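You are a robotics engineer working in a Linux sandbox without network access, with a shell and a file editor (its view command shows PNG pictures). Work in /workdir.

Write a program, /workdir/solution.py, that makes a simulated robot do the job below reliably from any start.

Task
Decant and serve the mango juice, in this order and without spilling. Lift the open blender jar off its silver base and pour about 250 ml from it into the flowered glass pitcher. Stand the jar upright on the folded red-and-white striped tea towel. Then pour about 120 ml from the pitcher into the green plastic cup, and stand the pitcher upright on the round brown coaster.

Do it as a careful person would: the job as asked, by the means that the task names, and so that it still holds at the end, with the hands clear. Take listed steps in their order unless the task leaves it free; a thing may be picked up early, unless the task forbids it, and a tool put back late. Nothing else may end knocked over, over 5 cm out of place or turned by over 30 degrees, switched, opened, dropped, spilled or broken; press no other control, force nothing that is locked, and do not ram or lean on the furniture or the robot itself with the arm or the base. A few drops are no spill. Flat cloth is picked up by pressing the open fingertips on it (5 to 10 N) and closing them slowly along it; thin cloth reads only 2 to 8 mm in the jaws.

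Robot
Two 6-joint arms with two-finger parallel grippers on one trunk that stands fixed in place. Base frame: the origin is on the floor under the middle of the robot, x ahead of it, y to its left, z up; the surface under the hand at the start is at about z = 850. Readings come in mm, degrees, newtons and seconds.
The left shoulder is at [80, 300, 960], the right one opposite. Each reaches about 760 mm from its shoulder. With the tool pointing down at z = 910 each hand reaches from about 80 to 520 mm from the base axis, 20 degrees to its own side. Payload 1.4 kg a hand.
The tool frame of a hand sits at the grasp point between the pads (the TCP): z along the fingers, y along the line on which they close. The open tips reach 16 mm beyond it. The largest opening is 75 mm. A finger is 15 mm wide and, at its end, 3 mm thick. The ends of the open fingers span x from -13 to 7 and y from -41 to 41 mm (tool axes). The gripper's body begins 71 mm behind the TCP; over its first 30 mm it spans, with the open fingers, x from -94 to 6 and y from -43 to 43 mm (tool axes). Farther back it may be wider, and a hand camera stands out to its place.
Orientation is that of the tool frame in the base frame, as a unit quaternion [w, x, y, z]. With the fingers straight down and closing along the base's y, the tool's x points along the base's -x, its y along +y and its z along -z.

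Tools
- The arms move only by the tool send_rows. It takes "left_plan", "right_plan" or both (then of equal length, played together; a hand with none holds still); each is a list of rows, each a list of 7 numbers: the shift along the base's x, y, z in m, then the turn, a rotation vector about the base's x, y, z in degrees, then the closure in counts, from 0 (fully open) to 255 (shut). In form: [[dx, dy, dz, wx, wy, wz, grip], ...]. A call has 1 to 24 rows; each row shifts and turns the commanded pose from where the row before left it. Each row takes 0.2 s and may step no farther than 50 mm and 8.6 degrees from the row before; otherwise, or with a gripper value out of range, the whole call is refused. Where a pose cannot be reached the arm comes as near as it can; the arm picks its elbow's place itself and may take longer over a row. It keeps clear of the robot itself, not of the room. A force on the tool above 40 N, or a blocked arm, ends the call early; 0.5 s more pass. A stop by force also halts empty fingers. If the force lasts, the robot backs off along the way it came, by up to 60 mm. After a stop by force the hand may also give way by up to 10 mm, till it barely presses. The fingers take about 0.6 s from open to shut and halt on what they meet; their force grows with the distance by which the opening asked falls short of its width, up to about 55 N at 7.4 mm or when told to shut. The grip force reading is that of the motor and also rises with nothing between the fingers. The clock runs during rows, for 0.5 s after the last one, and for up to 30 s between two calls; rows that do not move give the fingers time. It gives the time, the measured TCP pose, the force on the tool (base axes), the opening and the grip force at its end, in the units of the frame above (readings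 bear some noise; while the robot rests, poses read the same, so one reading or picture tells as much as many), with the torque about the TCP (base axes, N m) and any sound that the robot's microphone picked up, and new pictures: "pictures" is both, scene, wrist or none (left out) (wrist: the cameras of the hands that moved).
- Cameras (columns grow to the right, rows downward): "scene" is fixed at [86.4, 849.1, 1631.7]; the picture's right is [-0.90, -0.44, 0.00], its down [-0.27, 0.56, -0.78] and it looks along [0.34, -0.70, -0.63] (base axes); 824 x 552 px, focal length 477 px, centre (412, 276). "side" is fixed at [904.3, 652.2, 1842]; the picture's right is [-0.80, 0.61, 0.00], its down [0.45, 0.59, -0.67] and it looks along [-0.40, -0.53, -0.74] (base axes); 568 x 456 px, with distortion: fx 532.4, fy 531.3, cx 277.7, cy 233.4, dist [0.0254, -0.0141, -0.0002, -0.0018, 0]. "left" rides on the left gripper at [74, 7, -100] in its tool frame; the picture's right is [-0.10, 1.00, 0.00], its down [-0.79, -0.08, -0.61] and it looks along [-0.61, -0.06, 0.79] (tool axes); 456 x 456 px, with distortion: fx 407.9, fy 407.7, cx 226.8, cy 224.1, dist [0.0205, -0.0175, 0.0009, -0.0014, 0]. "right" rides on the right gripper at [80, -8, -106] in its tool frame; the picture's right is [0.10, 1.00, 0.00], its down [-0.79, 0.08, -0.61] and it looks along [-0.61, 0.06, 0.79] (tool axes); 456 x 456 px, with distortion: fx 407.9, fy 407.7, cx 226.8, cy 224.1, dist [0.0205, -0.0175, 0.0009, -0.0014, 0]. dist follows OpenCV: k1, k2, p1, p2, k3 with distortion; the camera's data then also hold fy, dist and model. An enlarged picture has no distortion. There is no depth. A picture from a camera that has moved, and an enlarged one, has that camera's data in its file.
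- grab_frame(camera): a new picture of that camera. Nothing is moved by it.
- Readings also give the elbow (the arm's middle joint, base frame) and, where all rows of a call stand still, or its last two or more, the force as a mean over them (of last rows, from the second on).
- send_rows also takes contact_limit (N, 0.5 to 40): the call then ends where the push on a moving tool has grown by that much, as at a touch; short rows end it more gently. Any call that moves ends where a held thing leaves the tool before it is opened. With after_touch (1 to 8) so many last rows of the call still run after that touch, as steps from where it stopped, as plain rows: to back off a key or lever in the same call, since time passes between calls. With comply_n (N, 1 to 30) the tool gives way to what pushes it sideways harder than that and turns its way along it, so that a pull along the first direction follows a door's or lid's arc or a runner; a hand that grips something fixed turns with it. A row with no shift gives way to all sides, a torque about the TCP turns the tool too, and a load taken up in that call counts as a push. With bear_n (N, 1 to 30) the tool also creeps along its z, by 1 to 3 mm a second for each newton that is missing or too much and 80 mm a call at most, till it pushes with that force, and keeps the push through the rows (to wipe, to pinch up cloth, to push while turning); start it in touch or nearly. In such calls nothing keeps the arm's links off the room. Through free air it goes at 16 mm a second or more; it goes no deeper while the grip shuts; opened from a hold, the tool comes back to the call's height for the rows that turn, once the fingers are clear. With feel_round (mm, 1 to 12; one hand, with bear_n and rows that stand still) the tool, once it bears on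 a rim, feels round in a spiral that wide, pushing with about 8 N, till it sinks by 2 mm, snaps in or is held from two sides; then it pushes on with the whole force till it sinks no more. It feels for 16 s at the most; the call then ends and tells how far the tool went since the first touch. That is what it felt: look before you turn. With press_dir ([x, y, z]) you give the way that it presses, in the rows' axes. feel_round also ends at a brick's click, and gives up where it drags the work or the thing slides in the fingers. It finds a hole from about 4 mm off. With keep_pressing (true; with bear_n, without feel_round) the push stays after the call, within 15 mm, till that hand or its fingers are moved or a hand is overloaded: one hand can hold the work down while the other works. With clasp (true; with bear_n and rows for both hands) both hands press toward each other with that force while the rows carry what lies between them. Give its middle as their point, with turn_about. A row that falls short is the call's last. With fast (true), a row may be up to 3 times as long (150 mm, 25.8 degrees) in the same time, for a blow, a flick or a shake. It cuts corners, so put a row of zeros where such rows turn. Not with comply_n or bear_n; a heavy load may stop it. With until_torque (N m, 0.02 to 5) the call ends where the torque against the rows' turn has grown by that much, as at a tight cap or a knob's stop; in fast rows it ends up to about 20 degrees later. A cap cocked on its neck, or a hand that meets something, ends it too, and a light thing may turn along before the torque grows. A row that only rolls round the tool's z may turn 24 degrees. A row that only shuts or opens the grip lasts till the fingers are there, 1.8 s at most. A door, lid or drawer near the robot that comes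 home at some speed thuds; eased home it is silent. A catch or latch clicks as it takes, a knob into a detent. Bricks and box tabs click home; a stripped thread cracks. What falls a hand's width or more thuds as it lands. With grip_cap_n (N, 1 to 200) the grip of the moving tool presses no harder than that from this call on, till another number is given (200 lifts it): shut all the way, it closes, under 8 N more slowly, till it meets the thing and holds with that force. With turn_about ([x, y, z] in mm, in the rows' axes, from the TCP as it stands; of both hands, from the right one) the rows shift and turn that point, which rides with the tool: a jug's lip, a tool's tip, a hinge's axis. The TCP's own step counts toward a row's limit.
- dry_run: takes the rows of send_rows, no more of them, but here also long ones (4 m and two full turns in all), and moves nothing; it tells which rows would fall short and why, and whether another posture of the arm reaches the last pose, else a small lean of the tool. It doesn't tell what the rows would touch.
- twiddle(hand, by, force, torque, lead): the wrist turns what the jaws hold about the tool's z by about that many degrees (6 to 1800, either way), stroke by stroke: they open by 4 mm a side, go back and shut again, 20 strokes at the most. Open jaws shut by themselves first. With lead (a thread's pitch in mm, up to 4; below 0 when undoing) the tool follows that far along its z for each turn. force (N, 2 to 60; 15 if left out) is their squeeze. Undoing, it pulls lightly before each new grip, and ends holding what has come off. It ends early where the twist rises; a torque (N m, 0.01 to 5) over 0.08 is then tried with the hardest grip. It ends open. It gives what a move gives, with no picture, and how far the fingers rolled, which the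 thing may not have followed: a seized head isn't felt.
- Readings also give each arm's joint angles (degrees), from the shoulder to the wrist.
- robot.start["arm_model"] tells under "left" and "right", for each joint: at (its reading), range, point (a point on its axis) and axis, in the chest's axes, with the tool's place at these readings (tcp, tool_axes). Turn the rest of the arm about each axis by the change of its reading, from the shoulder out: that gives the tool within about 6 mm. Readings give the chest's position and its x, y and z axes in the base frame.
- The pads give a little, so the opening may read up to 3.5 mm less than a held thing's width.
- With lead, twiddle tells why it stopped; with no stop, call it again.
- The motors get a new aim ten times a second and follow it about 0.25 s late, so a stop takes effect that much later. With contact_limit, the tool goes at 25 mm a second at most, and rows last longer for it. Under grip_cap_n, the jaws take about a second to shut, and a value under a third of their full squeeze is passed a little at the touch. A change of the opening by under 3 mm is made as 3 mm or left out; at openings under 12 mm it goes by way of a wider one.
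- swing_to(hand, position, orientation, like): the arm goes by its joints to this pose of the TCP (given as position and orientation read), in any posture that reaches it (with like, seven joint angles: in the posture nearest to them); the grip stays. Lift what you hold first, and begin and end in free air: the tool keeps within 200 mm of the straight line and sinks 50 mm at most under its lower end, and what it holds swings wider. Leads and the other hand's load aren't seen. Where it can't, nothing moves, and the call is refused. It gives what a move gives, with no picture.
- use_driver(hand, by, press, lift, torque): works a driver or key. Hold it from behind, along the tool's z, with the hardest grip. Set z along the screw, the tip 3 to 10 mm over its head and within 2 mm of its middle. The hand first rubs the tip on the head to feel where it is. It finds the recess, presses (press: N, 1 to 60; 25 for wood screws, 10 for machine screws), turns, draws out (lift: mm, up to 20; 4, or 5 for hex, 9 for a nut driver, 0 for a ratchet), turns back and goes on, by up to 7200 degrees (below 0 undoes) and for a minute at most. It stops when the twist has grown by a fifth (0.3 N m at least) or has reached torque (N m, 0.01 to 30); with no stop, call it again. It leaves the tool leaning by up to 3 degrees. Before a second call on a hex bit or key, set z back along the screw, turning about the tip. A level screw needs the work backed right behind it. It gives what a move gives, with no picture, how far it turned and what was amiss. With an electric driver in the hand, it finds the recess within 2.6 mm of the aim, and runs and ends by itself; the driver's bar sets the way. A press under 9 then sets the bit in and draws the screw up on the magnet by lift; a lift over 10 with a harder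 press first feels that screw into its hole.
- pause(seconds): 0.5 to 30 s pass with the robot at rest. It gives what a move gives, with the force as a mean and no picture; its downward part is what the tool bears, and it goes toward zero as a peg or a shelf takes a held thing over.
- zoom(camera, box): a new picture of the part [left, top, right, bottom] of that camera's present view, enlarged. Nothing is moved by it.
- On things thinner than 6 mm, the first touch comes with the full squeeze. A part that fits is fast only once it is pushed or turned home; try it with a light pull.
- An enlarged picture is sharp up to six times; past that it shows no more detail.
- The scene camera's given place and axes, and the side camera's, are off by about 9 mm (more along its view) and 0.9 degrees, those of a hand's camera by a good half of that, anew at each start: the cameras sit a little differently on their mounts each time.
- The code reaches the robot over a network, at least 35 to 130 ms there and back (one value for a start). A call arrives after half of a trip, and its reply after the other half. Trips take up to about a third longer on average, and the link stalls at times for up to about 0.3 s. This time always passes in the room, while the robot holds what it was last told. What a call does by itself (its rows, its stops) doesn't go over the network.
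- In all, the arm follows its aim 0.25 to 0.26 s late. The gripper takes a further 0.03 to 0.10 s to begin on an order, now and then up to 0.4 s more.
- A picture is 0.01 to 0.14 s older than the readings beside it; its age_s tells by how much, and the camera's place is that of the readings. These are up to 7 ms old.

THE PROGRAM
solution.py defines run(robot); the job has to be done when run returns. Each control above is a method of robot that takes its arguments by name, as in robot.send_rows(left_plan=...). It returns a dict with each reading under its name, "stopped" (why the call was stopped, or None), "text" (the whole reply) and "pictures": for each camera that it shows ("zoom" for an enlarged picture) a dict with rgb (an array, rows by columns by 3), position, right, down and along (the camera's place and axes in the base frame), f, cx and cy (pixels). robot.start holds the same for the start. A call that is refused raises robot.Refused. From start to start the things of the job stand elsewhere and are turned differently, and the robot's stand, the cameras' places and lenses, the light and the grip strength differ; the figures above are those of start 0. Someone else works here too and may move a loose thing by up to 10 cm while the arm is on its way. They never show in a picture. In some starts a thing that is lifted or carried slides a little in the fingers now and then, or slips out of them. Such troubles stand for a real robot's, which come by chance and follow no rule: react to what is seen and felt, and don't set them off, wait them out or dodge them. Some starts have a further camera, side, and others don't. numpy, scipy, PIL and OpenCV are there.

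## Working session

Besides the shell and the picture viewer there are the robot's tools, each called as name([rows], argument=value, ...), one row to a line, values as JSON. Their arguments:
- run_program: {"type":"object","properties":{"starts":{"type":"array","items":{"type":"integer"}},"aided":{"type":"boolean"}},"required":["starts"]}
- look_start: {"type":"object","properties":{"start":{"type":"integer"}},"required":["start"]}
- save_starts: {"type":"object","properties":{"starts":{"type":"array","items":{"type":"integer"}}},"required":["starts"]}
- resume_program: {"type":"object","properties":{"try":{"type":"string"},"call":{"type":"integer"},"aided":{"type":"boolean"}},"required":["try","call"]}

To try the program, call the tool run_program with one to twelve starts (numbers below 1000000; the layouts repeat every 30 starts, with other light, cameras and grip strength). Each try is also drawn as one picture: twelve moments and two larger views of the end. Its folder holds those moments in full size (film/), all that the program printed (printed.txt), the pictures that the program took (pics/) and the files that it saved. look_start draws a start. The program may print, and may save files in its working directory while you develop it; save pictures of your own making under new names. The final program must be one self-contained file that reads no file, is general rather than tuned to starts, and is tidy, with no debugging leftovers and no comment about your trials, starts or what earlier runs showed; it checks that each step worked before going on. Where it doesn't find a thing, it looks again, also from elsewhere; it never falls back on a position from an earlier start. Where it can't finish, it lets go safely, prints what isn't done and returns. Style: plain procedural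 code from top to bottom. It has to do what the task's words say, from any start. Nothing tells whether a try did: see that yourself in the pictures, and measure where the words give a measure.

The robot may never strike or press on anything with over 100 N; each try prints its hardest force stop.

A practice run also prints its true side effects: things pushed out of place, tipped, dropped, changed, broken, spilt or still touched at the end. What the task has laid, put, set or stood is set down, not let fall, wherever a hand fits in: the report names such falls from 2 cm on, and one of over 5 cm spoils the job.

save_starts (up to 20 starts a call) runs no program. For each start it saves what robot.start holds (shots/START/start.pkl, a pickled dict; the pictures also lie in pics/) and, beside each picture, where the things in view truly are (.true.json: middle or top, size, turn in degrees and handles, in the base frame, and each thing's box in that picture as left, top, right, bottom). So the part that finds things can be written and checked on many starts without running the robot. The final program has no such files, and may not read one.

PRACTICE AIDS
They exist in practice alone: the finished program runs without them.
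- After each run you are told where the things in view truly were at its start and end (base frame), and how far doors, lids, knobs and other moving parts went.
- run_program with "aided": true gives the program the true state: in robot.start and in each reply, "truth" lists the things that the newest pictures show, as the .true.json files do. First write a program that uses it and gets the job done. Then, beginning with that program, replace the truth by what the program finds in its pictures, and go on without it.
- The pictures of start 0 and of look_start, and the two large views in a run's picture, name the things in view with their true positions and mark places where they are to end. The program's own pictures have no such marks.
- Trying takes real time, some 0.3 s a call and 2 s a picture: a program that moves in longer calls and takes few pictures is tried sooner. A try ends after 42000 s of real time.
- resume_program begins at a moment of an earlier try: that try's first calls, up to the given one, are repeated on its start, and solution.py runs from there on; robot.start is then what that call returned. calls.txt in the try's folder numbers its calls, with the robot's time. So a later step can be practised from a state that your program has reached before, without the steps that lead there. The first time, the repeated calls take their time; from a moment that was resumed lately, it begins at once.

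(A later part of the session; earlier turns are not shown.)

```bash
cd /workdir; cat src/g_see.py
```

```text
# ---------------------------------------------------------------- the outlines of the things

# The outer profile (radius, z) of each round thing.
PROFILE = {
    "jar": [(50.6, 6), (50.5, 36), (51.4, 48), (55.8, 78), (59.8, 167), (62.8, 225)],
    "pitcher": [(69, 16), (69.7, 26), (67.6, 40), (56.7, 92), (47.1, 137), (42.7, 167), (43.7, 187), (48.6, 205)],
    "cup": [(27.7, 0), (36.5, 98)],
    "glass": [(33, 3), (34, 123)],
}
# Circles (radius, z, radius of the rounding, side from which the far half shows or 0 for both).
CIRCLES = {
    "jar": [(62.5, 232, 0, 0), (49.6, 35.5, 0, -1), (49.7, 0, 0, -1)],
    "pitcher": [(57.2, 11.2, 11.2, -1), (45.2, 140.7, 0, 0), (50.2, 213.6, 2.2, 0), (50.2, 213.6, -2.2, 0)],
    "cup": [(35.9, 100, 0, 1), (28.2, 0, 0, -1)],
    "glass": [(34, 125, 0, 0), (33, 0, 0, 0)],
    "coaster": [(50, 6, 0, 0)],
}
SPOUT = {"jar": (5, 0.87), "pitcher": (8.7, 0.73)}
# Handles: the middle line (x, z), and the section's half thickness, half width and corner radius.
HANDLE = {
    "jar": [(x, z, thick, 10.6, 2.3) for x, z, thick in [
        (58, 72.7, 5.5), (80, 73.6, 5.5), (91.3, 79, 6.2), (99.2, 90, 6.8), (104.1, 117, 6.6), (106.5, 157, 6.6),
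        (107.2, 192, 6.6), (106, 207.7, 6.6), (98.8, 217.6, 6.7), (86.6, 224, 6.6), (68, 224.7, 5.3)]],
    "pitcher": [(x, z, r, r, r) for x, z, r in [
        (85.8, 86, 6), (88.5, 118, 6.9), (90.2, 152, 8), (88.3, 171, 8.8), (82.3, 183, 9.1), (70, 189, 9.4), (48, 189, 10)]],
}
TOWEL = np.array([(78, 78, 9), (-78, 78, 9), (-78, -78, 9), (78, -78, 9), (78, 78, 9)])
STEP = 4.0          # between the points of an outline


def along(corners, axes=3):
    """Evenly spaced points on a broken line and its direction; further columns are interpolated."""
    corners = np.asarray(corners, float)
    way = np.r_[0, np.cumsum(size(np.diff(corners[:, :axes], axis=0)))]
    at = np.linspace(0, way[-1], int(way[-1] / STEP) + 2)
    points = np.stack([np.interp(at, way, c) for c in corners.T], -1)
    return (points[1:] + points[:-1]) / 2, unit(np.diff(points[:, :axes], axis=0))


def circle(r, z, spout):
    """Points and directions round a thing; near the top they take in the spout."""
    points = ring(r, z, int(2 * np.pi * r / STEP))
    if spout and z > 200:
        out, begin = spout
        points[:, 0] -= out * np.clip((-points[:, 0] / r - begin) / (1 - begin), 0, 1) ** 2
    return points, unit(np.roll(points, -1, 0) - np.roll(points, 1, 0))


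def outline(name, eye):
    """The edges of a thing as seen from eyes (..., 3) in its frame: points, directions, visible."""
    eye, parts, (name, *body_only) = eye[..., None, :], [], name.split()
    far, bearing = size(eye[..., :2]), np.arctan2(eye[..., 1], eye[..., 0])
    if name in PROFILE:
        (r, z), (dr, dz) = (a.T for a in along(PROFILE[name]))
        cosine = (r + (eye[..., 2] - z) * dr / dz) / far
        for side in (1, -1):
            a = bearing + side * np.arccos(np.clip(cosine, -1, 1))
            out = np.stack([np.cos(a), np.sin(a), 0 * a], -1)
            parts.append((out * r[:, None] + z[:, None] * UP, out * dr[:, None] + dz[:, None] * UP, abs(cosine) < 0.9))
    for r, z, rounding, open_side in CIRCLES.get(name, []):
        points, ahead = (a[::2] if abs(rounding) > 1 and z > 200 else a for a in circle(r, z, None if body_only else SPOUT.get(name)))
        near = (unit(points[:, :2]) * unit(eye[..., :2] - points[:, :2])).sum(-1) > 0.1
        seen = near | (open_side * (eye[..., 2] - z) >= 0) & (rounding < 5)
        parts.append((points + rounding * unit(np.cross(ahead, eye - points)), ahead, seen))
    if name in HANDLE and not body_only:
        line, ahead = along(np.insert(HANDLE[name], 1, 0, 1))
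        points, (thick, wide, corner) = line[:, :3], line.T[3:, :, None]
        across, aside = ahead[:, ::-1] * [1, 0, -1], unit(np.cross(ahead, points - eye))
        reach = (corner * aside + (thick - corner) * np.tanh(8 * (aside * across).sum(-1))[..., None] * across
                 + (wide - corner) * np.tanh(8 * aside[..., 1:2]) * [0, 1, 0])
        ray = unit(eye - points)
        flat = unit(ray[..., :2])
        behind = (abs(points[:, 0] * flat[..., 1]) < 45) & (flat[..., 0] < 0) & (name == "pitcher")
        seen = (abs((ray * ahead).sum(-1)) < 0.93) & ~behind
        parts += [(points + side * reach, ahead, seen) for side in (1, -1)]
    if name == "towel":
        parts.append((*along(TOWEL), True))
    if name == "fingers":
        parts += [(*along(edge), True) for side in (1, -1) for edge in finger_edges(side, 75)]
    return joined(parts, eye.shape[:-2])


def joined(parts, lead):
    return [np.concatenate([np.broadcast_to(part[k], lead + part[0].shape[-2:][:2 - k // 2]) for part in parts], len(lead))
            for k in range(3)]


def drawn(view, name, T):
    """The outline for poses T in the camera's frame: points, pixels, angles of the normals, visible."""
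    points, ahead, seen = outline(name, place(inv(T)))
    pixels, onward = (project(view, carry(T, points + k * ahead)) for k in (0, 0.5))
    points = carry(T, points)
    step = onward - pixels
    seen = seen & (points[..., 2] > 30) & (pixels > 2).all(-1) & (pixels < view["size"] - 2).all(-1)
    seen &= size(step) * points[..., 2] > 0.15 * view["f"]
    return points, pixels, np.arctan2(step[..., 0], -step[..., 1]), seen


# ---------------------------------------------------------------- edges and colours in a picture

BINS = 12           # directions of edges
SHIFT = 12          # cells by which each trial outline is slid about
SLIDES = np.stack(grid(*[np.arange(-SHIFT, SHIFT + 1)] * 2)[::-1], -1)
# Hue and its range, least and most saturation, least brightness, and the gaps to close.
COLOUR = {
    "jar": (35, 10, 0.35, 1, 0.4, 2),
    "cup": (126, 22, 0.25, 1, 0.08, 2),
    "coaster": (31, 9, 0.27, 0.65, 0.35, 3),
    "towel": (2, 14, 0.4, 1, 0.1, 11),
}


def edge_keys(pixels, angles, weight):
    return np.concatenate([pixels, weight * np.stack([np.cos(2 * angles), np.sin(2 * angles)], -1)], -1)


def find_edges(image):
    """Pixels and normal angles of a picture's edges, down to the faint ones of glass."""
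    image = np.atleast_3d(cv2.GaussianBlur(image.astype(np.float32), (0, 0), 1.3))
    gx, gy = np.atleast_3d(cv2.Sobel(image, -1, 1, 0), cv2.Sobel(image, -1, 0, 1))
    xx, yy, xy = (gx * gx).sum(-1), (gy * gy).sum(-1), (gx * gy).sum(-1)
    angle, strength = 0.5 * np.arctan2(2 * xy, xx - yy), np.sqrt(np.hypot(xx - yy, 2 * xy))
    y, x = np.indices(angle.shape, np.float32)
    c, s = np.cos(angle), np.sin(angle)
    ahead, back, *beside = (cv2.remap(strength, x + k * c, y + k * s, cv2.INTER_LINEAR) for k in (1, -1, 3, -3))
    grain = max(np.percentile(strength[::3, ::3], 25), 1.5)
    keep = (strength > ahead) & (strength >= back) & (strength - 0.7 * np.minimum(*beside) > 2.6 * grain)
    _, label, stats, _ = cv2.connectedComponentsWithStats(keep.astype(np.uint8))
    keep &= stats[label, cv2.CC_STAT_AREA] >= 9
    peak = (ahead - back)[keep] / (2 * (2 * strength - ahead - back)[keep])
    return np.stack([x[keep] + peak * c[keep], y[keep] + peak * s[keep]], -1) + 0.5, angle[keep]


def white_of(rgb):
    """The colour that a camera gives to the white counter and walls."""
    pixels = rgb[::3, ::3].reshape(-1, 3).astype(float)
    pixels = pixels[(pixels.min(1) > 0.72 * pixels.max(1)) & (pixels.max(1) < 250)]
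    return np.median(pixels[pixels.sum(1) >= np.median(pixels.sum(1))], 0)


def disc(radius):
    return cv2.getStructuringElement(cv2.MORPH_ELLIPSE, (2 * max(int(radius), 1) + 1,) * 2)


def coloured(view, name, scale):
    """A mask of the patches of a thing's colour, for scale pixels to a millimetre."""
    hue, hue_range, palest, deepest, darkest, gaps = COLOUR[name]
    balanced = (view["rgb"] / S["lens"][view["camera"]]["white"]).astype(np.float32)
    h, s, v = cv2.split(cv2.cvtColor(cv2.GaussianBlur(balanced, (0, 0), 1.2), cv2.COLOR_RGB2HSV))
    mask = (abs((h - hue + 180) % 360 - 180) < hue_range) & (s > palest) & (s < deepest) & (v > darkest)
    mask = cv2.morphologyEx(mask.astype(np.uint8), cv2.MORPH_CLOSE, disc(gaps * scale))
    return cv2.morphologyEx(mask, cv2.MORPH_OPEN, disc(4 * scale))


def prepared(view, name, depth):
    """A view with the edges that serve to fit a thing at this depth, and a mask of what hides it."""
    camera = view["camera"]
    covered = np.zeros(view["size"][::-1], np.uint8)
    if name != "fingers":
        centres, radii = blockers(camera, name)
        centres = carry(inv(located(camera + " camera")), centres)
        for centre, radius in zip(centres, 0.9 * radii):
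            if 10 < centre[2] < depth + 20 and size(centre[:2]) < 2.5 * centre[2]:
                cv2.circle(covered, project(view, centre).astype(int).tolist(), int(radius * view["f"] / centre[2]), 1, -1)
        if camera in HANDS:
            covered |= cv2.dilate(own_fingers(view, camera, view["widths"][camera]), disc(view["f"] / 100))
    if name in ("towel", "coaster"):
        pixels, angles = find_edges(255 * coloured(view, name, view["f"] / depth))
    else:
        pixels, angles = view["all edges"] = view.get("all edges") or find_edges(view["rgb"])
    free = covered[tuple(pixels.astype(int).T[::-1])] == 0
    return dict(view, covered=covered > 0, edges=(pixels[free], angles[free]))


def evidence(view, cell):
    """Maps, with cells of so many pixels, of how much an edge of each direction stands out."""
    pixels, angles = view["edges"]
    w, h = (view["size"] / cell).astype(int) + 1
    hits = np.zeros((h, w, BINS), np.float32)
    x, y = (pixels / cell).astype(int).T
    for side in (-0.6, 0, 0.6):
        hits[y, x, np.round(angles * BINS / np.pi + side).astype(int) % BINS] = 1
    near, around = cv2.GaussianBlur(hits, (0, 0), 1.0), cv2.blur(hits, (21, 21))
    maps = np.log(0.35 + 0.65 * near / (around + 0.015))
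    maps[cv2.resize(view["covered"].astype(np.uint8), (w, h), interpolation=cv2.INTER_NEAREST) > 0] = 0
    return np.ascontiguousarray(np.moveaxis(maps, -1, 0))


def cells_of(pixels, angles, cell):
    x, y = (pixels / cell).astype(int).T
    return np.round(angles * BINS / np.pi).astype(int) % BINS, y, x


# ---------------------------------------------------------------- fitting an outline to a picture

TRUST = 0.2         # neighbouring points of an outline tell much the same


def slopes(view, T, points, angles):
    """How many pixels each point moves along its normal as the pose T is nudged."""
    normal = np.stack([np.cos(angles), np.sin(angles)], -1)
    g = np.c_[normal, -(normal * points[:, :2]).sum(-1) / points[:, 2]] * view["f"] / points[:, 2:]
    return np.c_[g, np.radians(np.cross(points - place(T), g))]


def slid(view, name, poses, cell):
    """For the outline at each pose, its support at each of the SLIDES."""
    maps = np.pad(evidence(view, cell), ((0, 0), (SHIFT, SHIFT), (SHIFT, SHIFT)))
    windows = np.lib.stride_tricks.sliding_window_view(maps, (2 * SHIFT + 1,) * 2, (1, 2))
    scores = []
    for pixels, angles, seen in zip(*drawn(view, name, poses)[1:]):
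        scores.append(windows[cells_of(pixels[seen][::2], angles[seen][::2], cell)].sum(0).ravel())
    return 2 * TRUST * np.array(scores)


def search(view, name, T, cov, scale):
    """The likeliest few nudges of T: outlines drawn at random from cov, each slid over the edges."""
    points, _, angles, seen = drawn(view, name, T)
    if seen.sum() > 30:
        points, angles = points[seen], angles[seen]
    cell, root = max(2.0 * scale, 1.5), np.linalg.cholesky(cov)
    B = slopes(view, T, np.stack([points.mean(0)] * 2), np.array([0, np.pi / 2])) @ root / cell
    back = np.linalg.pinv(B).T
    bending = slopes(view, T, points, angles) @ root @ (np.eye(6) - B.T @ back) / cell / np.sqrt(len(points))
    trials = np.maximum(np.r_[np.linalg.svd(bending, compute_uv=False) * 1.5, np.linalg.svd(B, compute_uv=False) / 5], 1)
    draws = S["random"].normal(size=(int(min(16 * trials.prod(), 700)), 6)) * 1.1
    draws[0] = 0
    drift = draws @ B.T
    draws -= (drift * np.minimum(1, 0.6 * SHIFT / np.maximum(size(drift), 1e-6))[:, None]) @ back
    scores = slid(view, name, nudge(T, draws @ root.T), cell)
    scores -= 0.5 * ((draws[:, None] + SLIDES @ back) ** 2).sum(-1)
    found = ((draws + SLIDES[scores.argmax(1)] @ back) @ root.T)[np.argsort(-scores.max(1))]
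    marks = project(view, carry(nudge(T, found) @ inv(T), points[::10]))
    best, apart = [], np.ones(len(found), bool)
    while len(best) < 4 and apart.any():
        best.append(np.argmax(apart))
        apart &= size(marks - marks[best[-1]]).mean(-1) > 2 * cell
    return found[best]


def refine(view, name, T, cov, scale, d, tree):
    """Pull the outline of the pose nudge(T, d) onto the edges."""
    for reach in scale * np.array([4, 3, 3, 2, 2, 1.5, 1.2, 1]):
        points, pixels, angles, seen = drawn(view, name, nudge(T, d))
        seen[seen] = ~view["covered"][tuple(pixels[seen].astype(int).T[::-1])]
        points, pixels, angles = points[seen], pixels[seen], angles[seen]
        distance, nearest = tree.query(edge_keys(pixels, angles, 5 * scale))
        off = ((view["edges"][0][nearest] - pixels) * np.stack([np.cos(angles), np.sin(angles)], -1)).sum(-1)
        weight = np.exp(-0.25 * (distance / (reach + scale)) ** 2 - 0.15 * (off / reach) ** 2)
        weight *= np.sqrt(TRUST) / max(reach / 2, scale)
        J = slopes(view, nudge(T, d), points, angles) * weight[:, None]
        rhs = off * weight + J @ d
        d = np.linalg.solve(J.T @ J + inv(cov), J.T @ rhs)
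    return dict(d=d, J=J, rhs=rhs, pixels=pixels, angles=angles)


def match(view, name, T, cov):
    """The best fit round the pose T in the camera's frame: its score, nudge d and equations J d = rhs."""
    points, _, _, seen = drawn(view, name, T)
    scale = view["f"] / np.median(points[seen, 2] if seen.any() else np.maximum(points[:, 2], 200))
    fits = [dict(score=0.0, share=0.0, points=0)]
    if len(view["edges"][1]) > 20:
        fine = max(scale, 1.0)
        tree, maps = cKDTree(edge_keys(*view["edges"], 5 * fine)), evidence(view, fine)
        fits = [refine(view, name, T, cov, fine, d, tree) for d in search(view, name, T, cov, scale)]
        for fit in fits:
            support = maps[cells_of(fit["pixels"], fit["angles"], fine)]
            fit.update(score=TRUST * support.sum() - 0.5 * fit["d"] @ inv(cov) @ fit["d"],
                       share=(support > 0).sum() / max(len(support), 20), points=len(support))
    return max(fits, key=lambda fit: fit["score"])


# ---------------------------------------------------------------- finding and following the things

SEEN, SURE = 4.0, 10.0      # scores of a fit near the expected place, and of one away from it
MODEL_ERROR = spread(0.7, 0.35)
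WORKTOP = np.array([[280, -800], [860, 700]])       # where things are looked for


def fit_to(view, name, shape, more=0.0):
    """Fit a shape where a thing is believed to be, with more doubt about that."""
    T, H = seen_from(view["camera"] + " camera", name)
    middle = carry(T, [[0, 0, HEIGHT.get(shape.split()[0], 0) / 2]])[0]
    cov = H @ S["cov"] @ H.T + H[:, block(name)] @ (more * np.ones((6, 6))) @ H[:, block(name)].T + MODEL_ERROR
    if middle[2] < 50 or (not np.any(more) and drawn(view, shape, T)[3].sum() < 15):
        return dict(score=0.0, share=0.0, points=0)
    return dict(match(prepared(view, shape.split()[0], middle[2]), shape, T, cov), H=H)


def take_fit(fit):
    Q, R = np.linalg.qr(fit["J"])
    correct(R @ fit["H"], Q.T @ fit["rhs"], np.eye(6) + R @ MODEL_ERROR @ R.T)


def see(view, name, shape=None):
    """Update what is known from a picture; tells whether it shows the thing, moved or not."""
    if view is None:
        return False
    fit = fit_to(view, name, shape or name)
    if shape is None and (fit["share"] < 0.8 or fit["score"] < SURE):
        held = S["parent"][name]
        more = grip_spread(name, [12, 3, 12], [4, 9, 4]) if held else standing_spread(50, 25)
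        other = fit_to(view, name, name, more)
        if other["score"] > max(fit["score"] + (3 if held else 6), SEEN if held else SURE):
            doubt(name, more)
            fit = other
    if fit["score"] < SEEN or fit["points"] < 15:
        return False
    take_fit(fit)
    return True


def look(cameras, *names):
    """Take a picture of the things with each camera; tells whether each thing showed in one."""
    missing = set(names)
    for camera in cameras:
        points = outline_of(*names)
        if in_sight(camera, located(camera + " camera"), points, blockers(camera, *names)).mean() > 0.04:
            view = snap(camera, points, 70)
            missing -= {name for name in names if see(view, name)}
    return not missing


def on_plane(view, pixels, z):
    """Where the rays through the pixels meet the height z."""
    C = located(view["camera"] + " camera")
    rays = np.c_[(pixels - [view["cx"], view["cy"]]) / view["f"], np.ones(len(pixels))] @ C[:3, :3].T
    return place(C) + rays * (z - C[2, 3]) / np.minimum(rays[:, 2:], -0.01)


def leads(view, name, area):
    """Places in the area where a picture suggests a thing, by its colour or else by its outline."""
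    foot = COUNTER + (JAR_SEAT if name == "jar" else 0)
    C = located(view["camera"] + " camera")
    spots = np.stack(grid(*[np.arange(low, high, 30.0) for low, high in area.T], [foot]), -1)
    middle = HEIGHT[name] * (0.23 if name == "jar" else 0.5)
    local = carry(inv(C), spots + middle * UP)
    pixels = project(view, local)
    keep = (local[:, 2] > 150) & (pixels > 0).all(-1) & (pixels < view["size"]).all(-1)
    if not keep.any():
        return []
    depth = np.median(local[keep, 2])
    scale = view["f"] / depth
    if name in COLOUR:
        _, _, stats, centres = cv2.connectedComponentsWithStats(coloured(view, name, scale))
        areas = stats[1:, cv2.CC_STAT_AREA] / scale ** 2
        pixels = centres[1:][np.argsort(-areas)[:np.count_nonzero(areas > 900)]]
    else:
        cell = max(2.5 * scale, 1.5)
        scores = slid(prepared(view, name, depth), name + " body", inv(C) @ upright(spots[keep], 0), cell)
        order = np.argsort(-scores.max(1))[:np.count_nonzero(scores.max(1) > 3)]
        pixels = (pixels[keep] + cell * SLIDES[scores.argmax(1)])[order]
    places = []
    for point in on_plane(view, pixels, foot + middle) - middle * UP:
        inside = (point[:2] > area[0]).all() and (point[:2] < area[1]).all()
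        if inside and all(size(point - other) > 40 for other in places):
            places.append(point)
    return places[:6 if name != "pitcher" else 2]


def through(views):
    """Go through earlier pictures, each with the arms as they were then."""
    now = S["read"]
    for view in views:
        S["read"] = view["read"]
        yield view
    S["read"] = now


def candidates(name, views, area):
    """Each (score, place) at which the pictures show a thing of this kind, the best first."""
    sightings, groups = [], []
    for view in through(views):
        for point in leads(view, name, area):
            believe("trial", upright(point, 0), standing_spread(15, 25 if name == "towel" else 1))
            fit = fit_to(view, "trial", name + " body")
            if fit["score"] > SEEN:
                dx = S["cov"] @ fit["H"].T @ np.linalg.solve(fit["H"] @ S["cov"] @ fit["H"].T + MODEL_ERROR, fit["d"])
                sightings.append((fit["score"], *place(located("trial", dx))))
    sightings = np.array(sorted(sightings, reverse=True)).reshape(-1, 4)
    while len(sightings):
        near = size(sightings[:, 1:] - sightings[0, 1:]) < 50
        scores = sightings[near, 0]
        groups.append((scores.max() + 0.5 * (scores - SEEN).sum(), np.average(sightings[near, 1:], 0, scores)))
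        sightings = sightings[~near]
    return sorted(groups, key=lambda group: -group[0])


def pin(name, point, views):
    """Take a thing to stand near a point, and refine that by the pictures."""
    believe(name, upright(point, 0), standing_spread(18, 25 if name == "towel" else 1))
    S["found"] += [] if name in S["found"] else [name]
    for view in through(views):
        see(view, name, name.split()[0] + " body")


def find_handle(name, views):
    """Turn a standing vessel to where the pictures show its handle; tells whether that is clear."""
    yaws = np.arange(0, 360, 3.0)
    votes = np.zeros(len(yaws))
    for view in through(views):
        T = seen_from(view["camera"] + " camera", name)[0]
        if drawn(view, name, T)[3].sum() > 100:
            depth = carry(T, [100 * UP])[0, 2]
            scores = slid(prepared(view, name, depth), name, T @ turn("z", yaws), max(1.5 * view["f"] / depth, 1.2))
            votes += scores[:, size(SLIDES) < 1.5].max(1)
    best = yaws[np.argmax(votes)]
    S["pose"][name] = S["pose"][name] @ turn("z", best)
    doubt(name, standing_spread(1, 6))
    for view in through(views):
        see(view, name, name)
    return votes.max() - votes[abs((yaws - best + 180) % 360 - 180) > 25].max()
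```

```bash
cd /workdir; cat src/h_task.py; cat dev/dbg.py dev/stub.py dev/stub2.py dev/replay.py dev/ds.py dev/fake.py
```

```text
# ---------------------------------------------------------------- the steps of the job

JAW_GAP = 42.0      # the opening for going round a handle or a rim


def rest_pose(hand):
    return shift(290, 430 * HANDS[hand], 1230) @ pointing(15 * HANDS[hand], 35)


def raise_arms():
    """Lift both hands straight up out of the things, then draw them back."""
    for hand in HANDS:
        start = located(hand)
        x, y, z = place(start)
        pitches, path = np.arange(90, 15, -5), []
        for height in np.linspace(z + 40, COUNTER + 290, 6):
            tools = shift(x, y, height) @ pointing(0, pitches)
            wanted = np.interp(height, [COUNTER + 130, COUNTER + 290], [90, 45])
            fit = np.minimum(joint_room(hand, joints_for(hand, tools)), 4) - np.abs(pitches - wanted) / 50
            path.append(tools[np.argmax(fit)])
        slide(hand, np.array(path + [rest_pose(hand)]), pace=1.4)


def move_to_look(hand, points, elevation, distance, **how):
    """Bring an empty hand's camera to where it sees the points; tells whether it could."""
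    for tool in viewpoints(hand, points, elevation, distance, **how):
        try:
            path = route(hand, joints_for(hand, reading_for(hand, tool)))
        except GiveUp:
            continue
        S[hand]["opening"] = 75.0
        follow(hand, path, 1.4)
        return True
    return False


def rest(hand):
    if size(place(located(hand)) - place(rest_pose(hand))) > 40:
        travel(hand, rest_pose(hand))


def reach_grasp(hand, name, grasp):
    """Guide the open jaws round a grasp by the hand's camera; False if the vessel has moved."""
    planned = located(name)
    way = way_in(grasp)
    S[hand]["opening"] = 75.0
    travel(hand, planned @ way[0])
    for stop in (0, 0, 2, 4):
        if stop == 2:
            set_jaws(hand, JAW_GAP)
        slide(hand, located(name) @ way[max(stop - 1, 0):stop + 1], pace=0.45)
        settle(hand)
        sure = look([hand], name)
        moved = between(planned, located(name))
        if (stop == 0 and not sure) or size(moved[:3]) > 35 or size(moved[3:]) > 20:
            slide(hand, planned @ way[stop::-1], pace=0.5)
            return False
    slide(hand, located(name) @ grasp, pace=0.3)
    settle(hand)
    return True


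def grip_and_lift(hand, name, height):
    """Shut the jaws, take over the vessel's weight and raise it; False if they hold nothing."""
    set_jaws(hand, 0.0)
    if not 1.5 < S[hand]["width"] < 22:
        return False
    relax(hand)
    doubt(name, spread(2.0, 2.0))
    hang(name, hand)
    S[hand]["holds"] = name
    look([hand], name)
    slide(hand, shift(z=3) @ located(hand), load=load_of(name, holding(hand)[1]), rows=8)
    slide(hand, shift(z=height) @ tool_at(hand, S[hand]["aim"]) @ S["pose"][hand], pace=0.25)
    doubt(name, spread(4.0, 3.0))
    look([hand], name)
    return True


def put(hand, pose, **how):
    """Move the held vessel through the given poses."""
    slide(hand, pose @ holding(hand)[1], **how)


def let_go(hand, spot, grasp):
    """Lower the held vessel till the spot bears it, open the jaws and draw the hand off."""
    name = S[hand]["holds"]
    down = upright(spot, yaw_of(located(hand) @ inv(grasp)))
    slide(hand, shift(z=-8) @ down @ grasp, pace=0.15)
    follow(hand, S[hand]["aim"], load=NO_LOAD, rows=8)
    relax(hand)
    set_jaws(hand, JAW_GAP)
    believe(name, upright([*place(located(name))[:2], spot[2]], yaw_of(located(name))), standing_spread(10, 8))
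    S[hand]["holds"] = None
    slide(hand, located(hand) @ inv(grasp) @ way_out(grasp), pace=0.45)


def shift_pitcher(options, keep_clear):
    """Take the pitcher by its rim, and turn and shift it just over the counter."""
    hand, grasp, goal = choose_shift(options, keep_clear)
    rest(OTHER[hand])
    if not reach_grasp(hand, "pitcher", grasp):
        return
    start = located("pitcher")
    if grip_and_lift(hand, "pitcher", 14):
        put(hand, shift(z=16) @ blend(start, goal, 6), pace=0.5)
        let_go(hand, place(goal), holding(hand)[1])
    else:
        set_jaws(hand, JAW_GAP)
        slide(hand, start @ way_out(grasp), pace=0.5)
    inspect("pitcher", hand)


def inspect(name, hand):
    """Look closely at a standing thing with a hand's camera and with the fixed ones."""
    move_to_look(hand, outline_of(name), 35 if name == "pitcher" else 20, 340, names=[name])
    look(fixed_cameras() + [hand], name)


def fixed_cameras():
    return [camera for camera in S["lens"] if camera not in HANDS]


def ready_pitcher():
    """See to it that the pitcher's handle can be reached and that it leaves room for the jar."""
    options, keep_clear = serving_options("pitcher", "cup", "coaster"), None
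    if S["juice"]["pitcher"] == 0:
        hand, grasp, _ = choose_grasp("jar", serving_options("jar", "pitcher", "towel"), ["pitcher"])
        keep_clear = swept(hand, located("jar") @ way_in(grasp))
    for wanted in (5.5, 4, 3, TIGHT) if keep_clear else (TIGHT, TIGHT, 0):
        beside = gap(*keep_clear, {"pitcher": located("pitcher")}) / 2.5 if keep_clear else ROOMY
        if min(choose_grasp("pitcher", options)[2], beside) >= wanted:
            return
        shift_pitcher(options, keep_clear)


def pick_up(name, into, onto):
    """Lift a vessel by its handle; gives the hand and its grasp."""
    for _ in range(4):
        ready_pitcher()
        hand, grasp, free = choose_grasp(name, serving_options(name, into, onto))
        if free < -3:
            raise GiveUp(f"the handle of the {name} is out of reach")
        rest(OTHER[hand])
        inspect(name, hand)
        start = located(name)
        if not reach_grasp(hand, name, grasp):
            continue
        if grip_and_lift(hand, name, lift_of(name)):
            return hand, grasp
        set_jaws(hand, JAW_GAP)
        slide(hand, start @ way_out(grasp), pace=0.5)
    raise GiveUp(f"could not grip the {name}")


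def clear_of_blender(hand):
    """Bring the jar up and toward the arm's root, off the blender."""
    jar = located("jar")
    inward = 60 * unit((ARM_ROOT * [1, HANDS[hand], 1] - place(located(hand))) * [1, 1, 0])
    put(hand, shift(*np.array([inward * 0.2 + 8 * UP, inward + 28 * UP]).T) @ jar, pace=0.3)


def pour(hand, name, into, amount, planned):
    """Tilt the held vessel over another until that has got the amount."""
    watcher, grasp = OTHER[hand], holding(hand)[1]
    around = standing("towel", "coaster")
    yaw = best_yaw(pour_room(hand, name, grasp, planned, top_of(into), around), yaw_of(located(name)))
    onset = tilt_keeping(name, S["juice"][name])
    tools = pour_tools(name, top_of(into), yaw, np.arange(0, 100, 15), grasp, planned)
    travel(hand, tools[0])
    watch_pour(watcher, name, into, pouring(name, top_of(into), yaw, onset), swept(hand, tools, name, grasp))
    cameras = fixed_cameras() + [watcher]

    def tilt_to(tilt, pace):
        tilts = np.linspace(S["tilt"], tilt, 2 + int(abs(tilt - S["tilt"]) / 10))[1:]
        slide(hand, pour_tools(name, top_of(into), yaw, tilts, holding(hand)[1], planned), pace=pace,
              load=load_of(name, holding(hand)[1], tilt))
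        S["tilt"] = tilt

    S["tilt"] = 0.0
    look(cameras + [hand], into, name)
    for tilt in (onset - 20, onset - 8):
        tilt_to(tilt, 0.6)
        settle(hand, 3)
        look(cameras, into, name)
    start = S["juice"][name]
    for share in (0.25, 0.6, 0.85, 1.05):
        tilt = tilt_keeping(name, start - share * amount)
        tilt_to(tilt, 0.25)
        wait(2.0)
        snap(watcher, outline_of(name, into))
        tilt_to(tilt - 7, 0.4)
        wait(1.0)
        see(snap(watcher, outline_of(name, into)), name)
        snap(watcher, outline_of(into))
        S["juice"][into] = share * amount
        S["juice"][name] = start - S["juice"][into]
    look(cameras, into)
    tilt_to(0, 0.7)
    look([hand, watcher], name)


def watch_pour(hand, name, into, pose, sweep):
    """Place the free hand's camera to see the lip, the mouth under it and the juice."""
    source = carry(pose, skin(name)[skin(name)[:, 2] > 100])
    points = np.concatenate([source, outline_of(into), outline_of(into)])
    elevation, distance = (48, 330) if into == "cup" else (15, 420)
    return move_to_look(hand, points, elevation, distance, avoid=sweep, names=[into],
                        facing=unit(pose[:3, 2] * [1, 1, 0]))


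def standing_grasp(hand, onto, planned):
    """The yaw and the grasp for standing a vessel down, as nearly upright as the arm has room for."""
    name, held = holding(hand)
    around = standing("towel", "coaster")
    for share in (0, 0.25, 0.5, 0.75, 1):
        free = stand_room(hand, name, eased(held, planned, share), top_of(onto), around)
        if free.max() > 3:
            break
    return best_yaw(free, yaw_of(located(name))), share


def stand(hand, name, onto, planned):
    """Stand the held vessel upright on the middle of a flat thing."""
    watcher = OTHER[hand]
    rest(watcher)
    yaw, share = standing_grasp(hand, onto, planned)
    held = eased(holding(hand)[1], planned, share)
    column = shift(z=np.array([0, 70, CARRY_HEIGHT - top_of(onto)[2]])) @ upright(top_of(onto), yaw)
    travel(hand, column[-1] @ held)
    points = np.concatenate([carry(shift(z=30) @ column[0], skin(name)), outline_of(onto)])
    move_to_look(watcher, points, 25, 400, avoid=swept(hand, column @ held, name, held))
    cameras = fixed_cameras() + [watcher]
    look(cameras + [hand], onto, name)
    for height in (50, 16):
        held = eased(holding(hand)[1], planned, share)
        slide(hand, shift(z=height) @ upright(top_of(onto), yaw) @ held, pace=0.5)
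        settle(hand, 2.5)
        look(cameras, name)
    let_go(hand, top_of(onto), eased(holding(hand)[1], planned, share))
    look(cameras + [hand], name)
    rest(watcher)
    rest(hand)


def run(robot):
    begin(robot)
    todo = ["pour from the jar into the pitcher", "stand the jar on the towel",
            "pour from the pitcher into the cup", "stand the pitcher on the coaster"]
    try:
        raise_arms()
        survey()
        for name, into, onto, amount in (("jar", "pitcher", "towel", JAR_POUR),
                                         ("pitcher", "cup", "coaster", CUP_POUR)):
            hand, grasp = pick_up(name, into, onto)
            if name == "jar":
                clear_of_blender(hand)
            pour(hand, name, into, amount, grasp)
            todo.pop(0)
            stand(hand, name, onto, grasp)
            todo.pop(0)
    except GiveUp as why:
        print(f"Stopped: {why}. Not done: {'; '.join(todo)}.")


# ======== development wrapper
import pickle, copy, time, io, traceback, builtins
from scipy.optimize import least_squares
NAMES={'jar':'blender jar','pitcher':'flowered glass pitcher','cup':'plastic cup','coaster':'coaster','towel':'folded tea towel'}
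OBJ={'jar':([24,0,116],[104.8,0,150]),'pitcher':([16.5,0,108],[90.5,0,140])}
D={'truth':{},'fresh':{},'log':[],'out':io.StringIO(),'calls':0,'pics':0,'t':0}
def dprint(*a): builtins.print(f"[{D['calls']} t{D['t']:.0f}]",*a,file=D['out'])
def pose_of_truth(name,t):
    if name not in OBJ: return upright([*t['centre'][:2],850],t['yaw'])
    c,hd=[np.array(x,float) for x in OBJ[name]]; d=np.array(t['handles'][0])-t['centre']
    if t['tilt']==0:
        T=upright([0,0,0],t['yaw']); T[:3,3]=t['centre']-T[:3,:3]@c; T[2,3]=t['foot_top_z'][0]; return T
    best=None
    for ti in (t['tilt'],-t['tilt']):
      for dy in((0,) if abs(ti)<60 else (0,90,180,270)):
        R0=turn('z',t['yaw']+dy)@turn('y',-ti)
        def f(v):
            R=nudge(R0,np.r_[0,0,0,v])[:3,:3]
            return np.r_[R@(hd-c)-d,(np.degrees(np.arccos(R[2,2]))-t['tilt'])*1.5,100*(R[:2,0]-np.hypot(*R[:2,0])*turn('z',t['yaw'])[:2,0])]
        s=least_squares(f,np.zeros(3)+.5)
        if best is None or s.cost<best[0]: best=(s.cost,nudge(R0,np.r_[0,0,0,s.x]))
    T=best[1]; T[:3,3]=t['centre']-T[:3,:3]@c
    return T
def truth_pose(name,any_age=False):
    t=D['truth' if any_age else 'fresh'].get(NAMES.get(name))
    return None if t is None else pose_of_truth(name,t)
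def snapshot(): return copy.deepcopy({k:v for k,v in S.items() if k not in('robot','lens','random')})
class Spy:
    def __init__(s,robot): s.r=robot; s.start=robot.start; s.Refused=robot.Refused; s.note(robot.start)
    def note(s,r):
        if r.get('truth'): D['fresh']={t['name']:t for t in r['truth']}; D['truth'].update(D['fresh'])
        D['t']=r.get('time_s',D['t'])
    def __getattr__(s,m):
        def call(**kw):
            t1=time.time(); r=getattr(s.r,m)(**kw); t1=time.time()-t1; D['calls']+=1; s.note(r)
            e={'call':D['calls'],'real':t1,'m':m,'stack':[f.name for f in traceback.extract_stack()[:-1] if f.name in globals()],'reply':{k:v for k,v in r.items() if k not in('text','pictures','arm_model')}}
            if m=='zoom':
                D['pics']+=1; p=dict(r['pictures']['zoom']); p['png']=cv2.imencode('.png',p.pop('rgb'))[1]; e.update(view=p,camera=kw['camera'],S=snapshot())
            else: e['arms']={h:{k:S[h][k] for k in('aim','command','load','trim','holds')} for h in HANDS}
            D['log'].append(e); return r
        return call
def traced(f):
    def g(*a,**k):
        dprint('>',f.__name__,*[x for x in a if isinstance(x,(str,int,float))]); r=f(*a,**k)
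        if isinstance(r,(bool,np.bool_)) and not r: dprint('<',f.__name__,r)
        return r
    return g
for _n in 'reach_grasp grip_and_lift let_go shift_pitcher inspect pick_up pour stand move_to_look survey'.split(): globals()[_n]=traced(globals()[_n])
_run=run
def run(robot):
    t0=time.process_time(); t1=time.time()
    try: _run(Spy(robot))
    finally:
        dprint('cpu',round(time.process_time()-t0),'real',round(time.time()-t1),'pics',D['pics'])
        pickle.dump({'log':D['log'],'lens':{c:{k:v for k,v in l.items() if k!='rgb'} for c,l in S['lens'].items()}},open('log.pkl','wb')); open('out.txt','w').write(D['out'].getvalue())
def see(view,name):
    if view is None: return False
    T=truth_pose(name)
    if T is None: return False
    p=S['parent'].get(name); S['pose'][name]=inv(located(p))@T
    return True
def look(cameras,*names):
    ok=False
    for c in cameras:
        v=snap(c,outline_of(*names),45)
        for n in names: ok=see(v,n) or ok
    return ok
def juice_in(view,into,start):
    name='jar' if into=='pitcher' else 'pitcher'
    return max(S['juice'][into],start-kept_at(name,tilt_of(located(name))))
def survey():
    for c in fixed_cameras(): snap(c)
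    for n in ('jar','pitcher','cup','coaster','towel'):
        believe(n,truth_pose(n,True),standing_spread(5,5)); S['found'].append(n)
    xy=place(located('jar'))[:2]
    for n,d in [('blender',(0,0))]+[(f'glass {i}',d) for i,d in enumerate([(-155,-330),(-165,-450),(-150,-570),(-140,-700)])]:
        believe(n,upright([*(xy+d),850],0),standing_spread(5,5)); S['found'].append(n)
    for c in fixed_cameras():
        snap(c,outline_of('jar','blender'),60)
        for y in (-330,0,330): snap(c,np.stack(grid([360,700],[y-170,y+170],[850,1000]),-1),20)
    for h in HANDS:
        for y in (380,120):
            x,yy=grid([400,520,650],[-150,0,150]); pts=np.stack([x,yy+y*HANDS[h],0*x+900],-1)
            move_to_look(h,pts,45,480); snap(h)
        rest(h)
    inspect('pitcher','left' if located('pitcher')[1,3]>0 else 'right')
_grip=grip_and_lift
def grip_and_lift(hand,name,height):
    r=_grip(hand,name,height); dprint('   width',S[hand]['width'],'qerr',(posture(hand)-S[hand]['aim']).round(1)); return r
_see=see
def see(view,name):
    a=located(name); r=_see(view,name); d=between(a,located(name))
    if view is not None and (size(d[:3])>3 or size(d[3:])>2): dprint('   see',view['camera'],name,d.round(0),'tilt',tilt_of(located(name)).round(1))
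    return r
"run the vision over a logged run"
from fit import *
import truth as TR
class R0: pass
def start_of(d):
    k=int(d.split('start')[-1]); r=R0(); r.start=pickle.load(open(f'/workdir/shots/{k}/start.pkl','rb')); return k,r
def as_view(e):
    return dict(view_of(e),read=S['read'],widths={h:S[h]['width'] for h in HANDS})
def err(name,W):
    d=between(W,located(name)); 
    return d
def survey_replay(d,cams=('scene','side','left','right'),verbose=True):
    k,r=start_of(d); begin(r); L=pickle.load(open(d+'/log.pkl','rb'))['log']; views=[]; done=set(); last={t['name']:t for t in TR.things(k).values()}; out=[]
    for i,e in enumerate(L):
        if 'survey' not in e['stack'] and 'raise_arms' not in e['stack']: break
        take_readings(e['reply'])
        if e['m']=='zoom' and e['camera'] in cams or e.get('camera') in HANDS:
            v=as_view(e); c=e['camera']
            if c in HANDS and c not in done:
                f=fit_to(v,c,'fingers'); take_fit(f); done.add(c); out.append(f"{c[0]}{f['score']:.0f}/{size(between(S['pose'][c+' camera'],MOUNTS[d.split('/')[-1],c])[:3]-[-1.5,0,1.7]):.1f}")
            if c in cams and not (c not in HANDS and (v['f']<1.1*S['lens'][c]['f'] or 'inspect' in e['stack'])): views.append(v)
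    for n in('towel','coaster','cup','jar','pitcher'):
        t=time.time(); c=candidates(n,views,WORKTOP)
        if not c: out.append(f'{n} NONE'); continue
        pin(n,c[0][1],views); m=find_handle(n,views) if n in HANDLE else 0
        e_=err(n,pose_of_truth(n,last[NAMES[n]])); out.append(f"{n[:3]} {c[0][0]:.0f}/{c[1][0] if len(c)>1 else 0:.0f} e{size(e_[:3]):.0f}"+(f" y{e_[5]:.0f} m{m:.0f}" if n in HANDLE else ''))
    c=candidates('glass',views,WORKTOP); J=place(pose_of_truth('jar',last['blender jar']))[:2]; G_=J+np.array([(-155,-330),(-165,-450),(-150,-570),(-140,-700)])
    out.append('G '+' '.join(f"{s:.0f}{'abcd'[size(G_-p[:2]).argmin()] if size(G_-p[:2]).min()<25 else '!' }" for s,p in c))
    if verbose: print(k,' | '.join(out),flush=True)
    return L[i:],last
def job(a):
    t=time.time(); survey_replay(*a); return time.time()-t
if __name__=='__main__':
    from multiprocessing import Pool
    with Pool(2) as p: print(np.round(p.map(job,[(d,sys.argv[1].split(',')) for d in run_dirs(*sys.argv[2:])],1)))
"dataset of logged pictures"
import sys,os,pickle,glob,json; sys.path.insert(0,'/workdir/dev'); sys.path.insert(0,'/workdir')
import numpy as np,cv2
from mont import mont
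np.set_printoptions(suppress=True,precision=1,linewidth=200)
def load_src(g,parts='[a-g]'):
    for f in sorted(glob.glob(f'/workdir/src/{parts}_*.py')): exec(compile(open(f).read(),f,'exec'),g)
    s=open('/workdir/dev/dbg.py').read(); exec(s[:s.index('def snapshot')],g)
def run_dirs(*pats): return [d for p in pats for d in sorted(glob.glob(f'/workdir/runs/{p}')) if os.path.exists(d+'/log.pkl')]
def zooms(d):
    L=pickle.load(open(d+'/log.pkl','rb')); out=[]; last={}
    for e in L['log']:
        if e['m']=='zoom':
            e['run']=d.split('/')[-1]; e['lens']=L['lens']; e['id']=f"{e['run'].replace('_start','.')}.{e['call']}"
            e['truth']={t['name']:t for t in e['reply'].get('truth') or []}; last.update(e['truth']); e['last']=dict(last); out.append(e)
    return out
def view_of(e):
    v=dict(e['view'],camera=e['camera']); v['rgb']=cv2.imdecode(v.pop('png'),1); v['size']=np.array(v['rgb'].shape[1::-1]); return v
def get(*ids):
    C={}
    for i in ids:
        a,b,c=i.split('.'); d=f'/workdir/runs/{a}_start{b}'
        if d not in C: C[d]={e['call']:e for e in zooms(d)}
        yield C[d][int(c)]
"kinematic stand-in for the robot, to shake out the planning"
import sys,pickle,json,glob,os; sys.path.insert(0,'dev')
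exec(open('solution.py').read())
from truth import things
class Fake:
    class Refused(Exception): pass
    def __init__(s,k):
        s.start=pickle.load(open(f'/workdir/shots/{k}/start.pkl','rb')); s.start['truth']=list(things(k).values()); s.t=0
    def reply(s):
        r={'stopped':None,'time_s':s.t}
        for h in HANDS:
            T=tool_at(h,S[h]['aim']); q=Rotation.from_matrix(T[:3,:3]).as_quat()
            r.update({h+'_position':place(T),h+'_orientation':[q[3],*q[:3]],h+'_gripper_width':max(S[h]['opening'],12)})
        return r
    def send_rows(s,**k):
        (h,rows),=k.items(); h=h[:-5]; s.t+=.2*len(rows)+.5
        return s.reply()
    def pause(s,seconds): s.t+=seconds; return s.reply()
    def zoom(s,camera,box): return dict(s.reply(),pictures={'zoom':dict(rgb=np.zeros((4,4,3),np.uint8))})
_tp=truth_pose
def truth_pose(n,a=False): return _tp(n,True) if a else located(n)
_send=send
def send(h,P,L):
    n,g=holding(h); 
    f=room(h,P,standing('towel','coaster','blender' if n=='jar' else ''),n,g,NO_LOAD,other_arm(h)).min(); st=[x.name for x in traceback.extract_stack()]
    if f<0 and not {'reach_grasp','grip_and_lift','let_go'}&set(st): print('   tight',h,round(f,1),round(joint_room(h,P).min(),1),st[-5:-2])
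    if np.abs(np.diff(np.vstack([S[h]['aim'],P]),axis=0)).max()>15: print('   jump',h,st[-5:-2])
    _send(h,P,L)
_m=move_to_look
def move_to_look(h,P,e,d,**k):
    r=_m(h,P,e,d,**k)
    if 'avoid' in k:
        C=located(h+' camera'); ray=P.mean(0)-place(C); D['v']+=f" | {h[0]} {r and ''}vis{in_sight(h,C,P,tuple(np.concatenate([a,b[k['avoid'][1]>25]]) for a,b in zip(blockers(h,*k.get('names',())),k['avoid']))).mean():.2f} el{np.degrees(np.arcsin(-unit(ray)[2])):.0f} d{size(ray):.0f}"
    return r
_r=route
def route(h,g):
    try: return _r(h,g)
    except GiveUp:
        n,gr=holding(h); print('  route fail',h,S[h]['aim'].round(),g.round(),room(h,np.stack([S[h]['aim'],g]),standing(),n,gr,NO_LOAD,other_arm(h)).round(1),place(located(h)).round(),place(tool_at(h,g)).round(),place(located(OTHER[h])).round()); raise
os.chdir('/tmp')
for k in map(int,sys.argv[1:]):
    D.update(v='',truth={},log=[],out=io.StringIO(),calls=0,pics=0); run(Fake(k)); o=D['out'].getvalue().splitlines()
    print(k,D['v'],[l for l in o if '<' in l] or '')
```

```bash
cd /workdir; cat dev/fit.py dev/truth.py mont.py; sed -i "s/        take_readings(e\['reply'\])/        if e['m']!='zoom': take_readings(e['reply'])/" dev/replay.py; export OMP_NUM_THREADS=1; cd dev; time python replay.py scene,side,left,right '01[12]*'
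```

```text
from ds import *
load_src(globals())
import time
S['random']=np.random.default_rng(0)
MOUNTS=pickle.load(open('/workdir/v/mounts.pkl','rb')) if os.path.exists('/workdir/v/mounts.pkl') else {}
def tpose(e,name):
    held=name in e['S']['parent']
    t=e['truth'].get(NAMES[name]) or (None if held else e['last'].get(NAMES[name]))
    return None if t is None else pose_of_truth(name,t)
def prep(e):
    v=view_of(e); S.update(e['S']); S['lens']=e['lens']; c=e['camera']
    if (e['run'],c) in MOUNTS: S['pose'][c+' camera']=MOUNTS[e['run'],c]
    v['covered']=cv2.dilate(own_fingers(v,c,S[c]['width']),np.ones((5,5)))>0 if c in HANDS else np.zeros(v['rgb'].shape[:2],bool)
    v['edges']=find_edges(v['rgb'],v['covered']); return v
def cam_cov(e,T):
    s=spread(6,2.5) if e['camera'] in HANDS else spread(7,.7)
    H=between(T,inv(nudge(np.eye(4),np.eye(6)*.01))@T).T/.01
    return H@np.diag(s**2)@H.T+np.diag(spread(1.5,.7)**2)
def overlay(v,name,Ts,k=1,txt='',edges=False):
    im=v['rgb'][:,:,::-1].copy()
    if k!=1: im=cv2.resize(im,None,fx=k,fy=k,interpolation=cv2.INTER_CUBIC)
    if edges:
        p=(v['edges'][0]*k).astype(int); im[np.clip(p[:,1],0,len(im)-1),np.clip(p[:,0],0,im.shape[1]-1)]=(0,160,0)
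    for T,col in zip(Ts,((0,0,255),(255,0,0),(255,0,255))):
        _,px,_,s=drawn(v,name,T)
        for p in px[s]: cv2.circle(im,tuple(((p*k-.5)*16).astype(int)),16 if col==(0,0,255) else 8,col,-1,cv2.LINE_AA,4)
    cv2.putText(im,txt,(4,18),0,.6,(255,0,255),2); return im
def crop(v,im,name,T,k=1,m=25):
    _,px,_,s=drawn(v,name,T); px=px[s]*k
    if len(px)<3: return im
    c=(px.min(0)+px.max(0))/2; h=int(min((px.max(0)-px.min(0)).max()/2+m,min(im.shape[:2])/2)); c=np.clip(c,h,np.array(im.shape[1::-1])-h).astype(int)
    return im[c[1]-h:c[1]+h,c[0]-h:c[0]+h].copy()
if __name__=='__main__':
    name=sys.argv[1]; ims=[]
    for e in get(*sys.argv[4:]):
        v=prep(e); T=inv(camera_pose(v))@tpose(e,name); t=time.time(); F=match(v,name,T,cam_cov(e,T),80); f=F[0]
        print(e['id'],[round(x['score']) for x in F],round(f['share'],2),f['points'],f['d'],round(time.time()-t,2))
        ims.append(crop(v,overlay(v,name,[nudge(T,f['d'])],2),name,nudge(T,f['d']),2))
    mont(ims,'/workdir/v/m.jpg',int(sys.argv[2]),int(sys.argv[3]))
import json,glob,numpy as np
def things(s):
    T={}
    for f in glob.glob(f'/workdir/shots/{s}/pics/*.true.json'):
        for t in json.load(open(f))['things']:
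            T.setdefault(t['name'],t)
    return T
def layout(s):
    T=things(s%30); o={}
    j=T['blender jar']; o['jar']=np.array(j['centre'][:2])+[13,-20]; o['jyaw']=123.
    p=T['flowered glass pitcher']; a=np.radians(p['yaw']); o['pit']=np.array(p['centre'][:2])-16.5*np.array([np.cos(a),np.sin(a)]); o['pyaw']=p['yaw']
    o['cup']=np.array(T['plastic cup']['centre'][:2]); o['coaster']=np.array(T['coaster']['centre'][:2]); o['towel']=np.array(T['folded tea towel']['centre'][:2]); o['tyaw']=T['folded tea towel']['yaw']
    return o
import sys,cv2,numpy as np
def mont(files,out,cols=3,w=640):
    ims=[]
    for f in files:
        im=cv2.imread(f) if isinstance(f,str) else f
        if im is None: continue
        im=cv2.resize(im,(w,int(im.shape[0]*w/im.shape[1])),interpolation=cv2.INTER_AREA if im.shape[1]>w else cv2.INTER_CUBIC)
        if isinstance(f,str): cv2.putText(im,f[-30:],(4,14),0,0.45,(0,0,255),1)
        ims.append(im)
    h=max(i.shape[0] for i in ims)
    rows=(len(ims)+cols-1)//cols
    M=np.zeros((rows*h,cols*w,3),np.uint8)
    for k,i in enumerate(ims):
        M[k//cols*h:k//cols*h+i.shape[0],k%cols*w:k%cols*w+w]=i
    cv2.imwrite(out,M)
if __name__=='__main__':
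    mont(sys.argv[4:],sys.argv[1],int(sys.argv[2]),int(sys.argv[3]))multiprocessing.pool.RemoteTraceback: 
"""
Traceback (most recent call last):
  File "/workdir/dev/replay.py", line 32, in job
    t=time.time(); survey_replay(*a); return time.time()-t
                   ~~~~~~~~~~~~~^^^^
  File "/workdir/dev/replay.py", line 20, in survey_replay
    f=fit_to(v,c,'fingers'); take_fit(f); done.add(c); out.append(f"{c[0]}{f['score']:.0f}/{size(between(S['pose'][c+' camera'],MOUNTS[d.split('/')[-1],c])[:3]-[-1.5,0,1.7]):.1f}")
  File "/workdir/src/g_see.py", line 284, in fit_to
    T, H = seen_from(view["camera"] + " camera", name)
           ~~~~~~~~~^^^^^^^^^^^^^^^^^^^^^^^^^^^^^^^^^^
  File "/workdir/src/c_know.py", line 64, in seen_from
    T = inv(located(frame)) @ located(name)
            ~~~~~~~^^^^^^^
  File "/workdir/src/c_know.py", line 58, in located
    return located(S["parent"][name], dx) @ nudge(S["pose"][name], d)
           ~~~~~~~^^^^^^^^^^^^^^^^^^^^^^^
  File "/workdir/src/c_know.py", line 57, in located
    return tool_at(name, posture(name) + d)
                         ~~~~~~~^^^^^^
  File "/workdir/src/d_move.py", line 25, in posture
    return joints_for(hand, located(hand + " reading"))
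                            ~~~~~~~^^^^^^^^^^^^^^^^^^^
  File "/workdir/src/c_know.py", line 58, in located
    return located(S["parent"][name], dx) @ nudge(S["pose"][name], d)
                   ~~~~~~~~~~~^^^^^^
KeyError: 'left reading'
"""

The above exception was the direct cause of the following exception:

Traceback (most recent call last):
  File "/workdir/dev/replay.py", line 35, in <module>
    with Pool(2) as p: print(np.round(p.map(job,[(d,sys.argv[1].split(',')) for d in run_dirs(*sys.argv[2:])],1)))
                                      ~~~~~^^^^^^^^^^^^^^^^^^^^^^^^^^^^^^^^^^^^^^^^^^^^^^^^^^^^^^^^^^^^^^^^^^^^^
KeyError: 'left reading'

real	0m2.128s
user	0m2.124s
sys	0m0.898s
```

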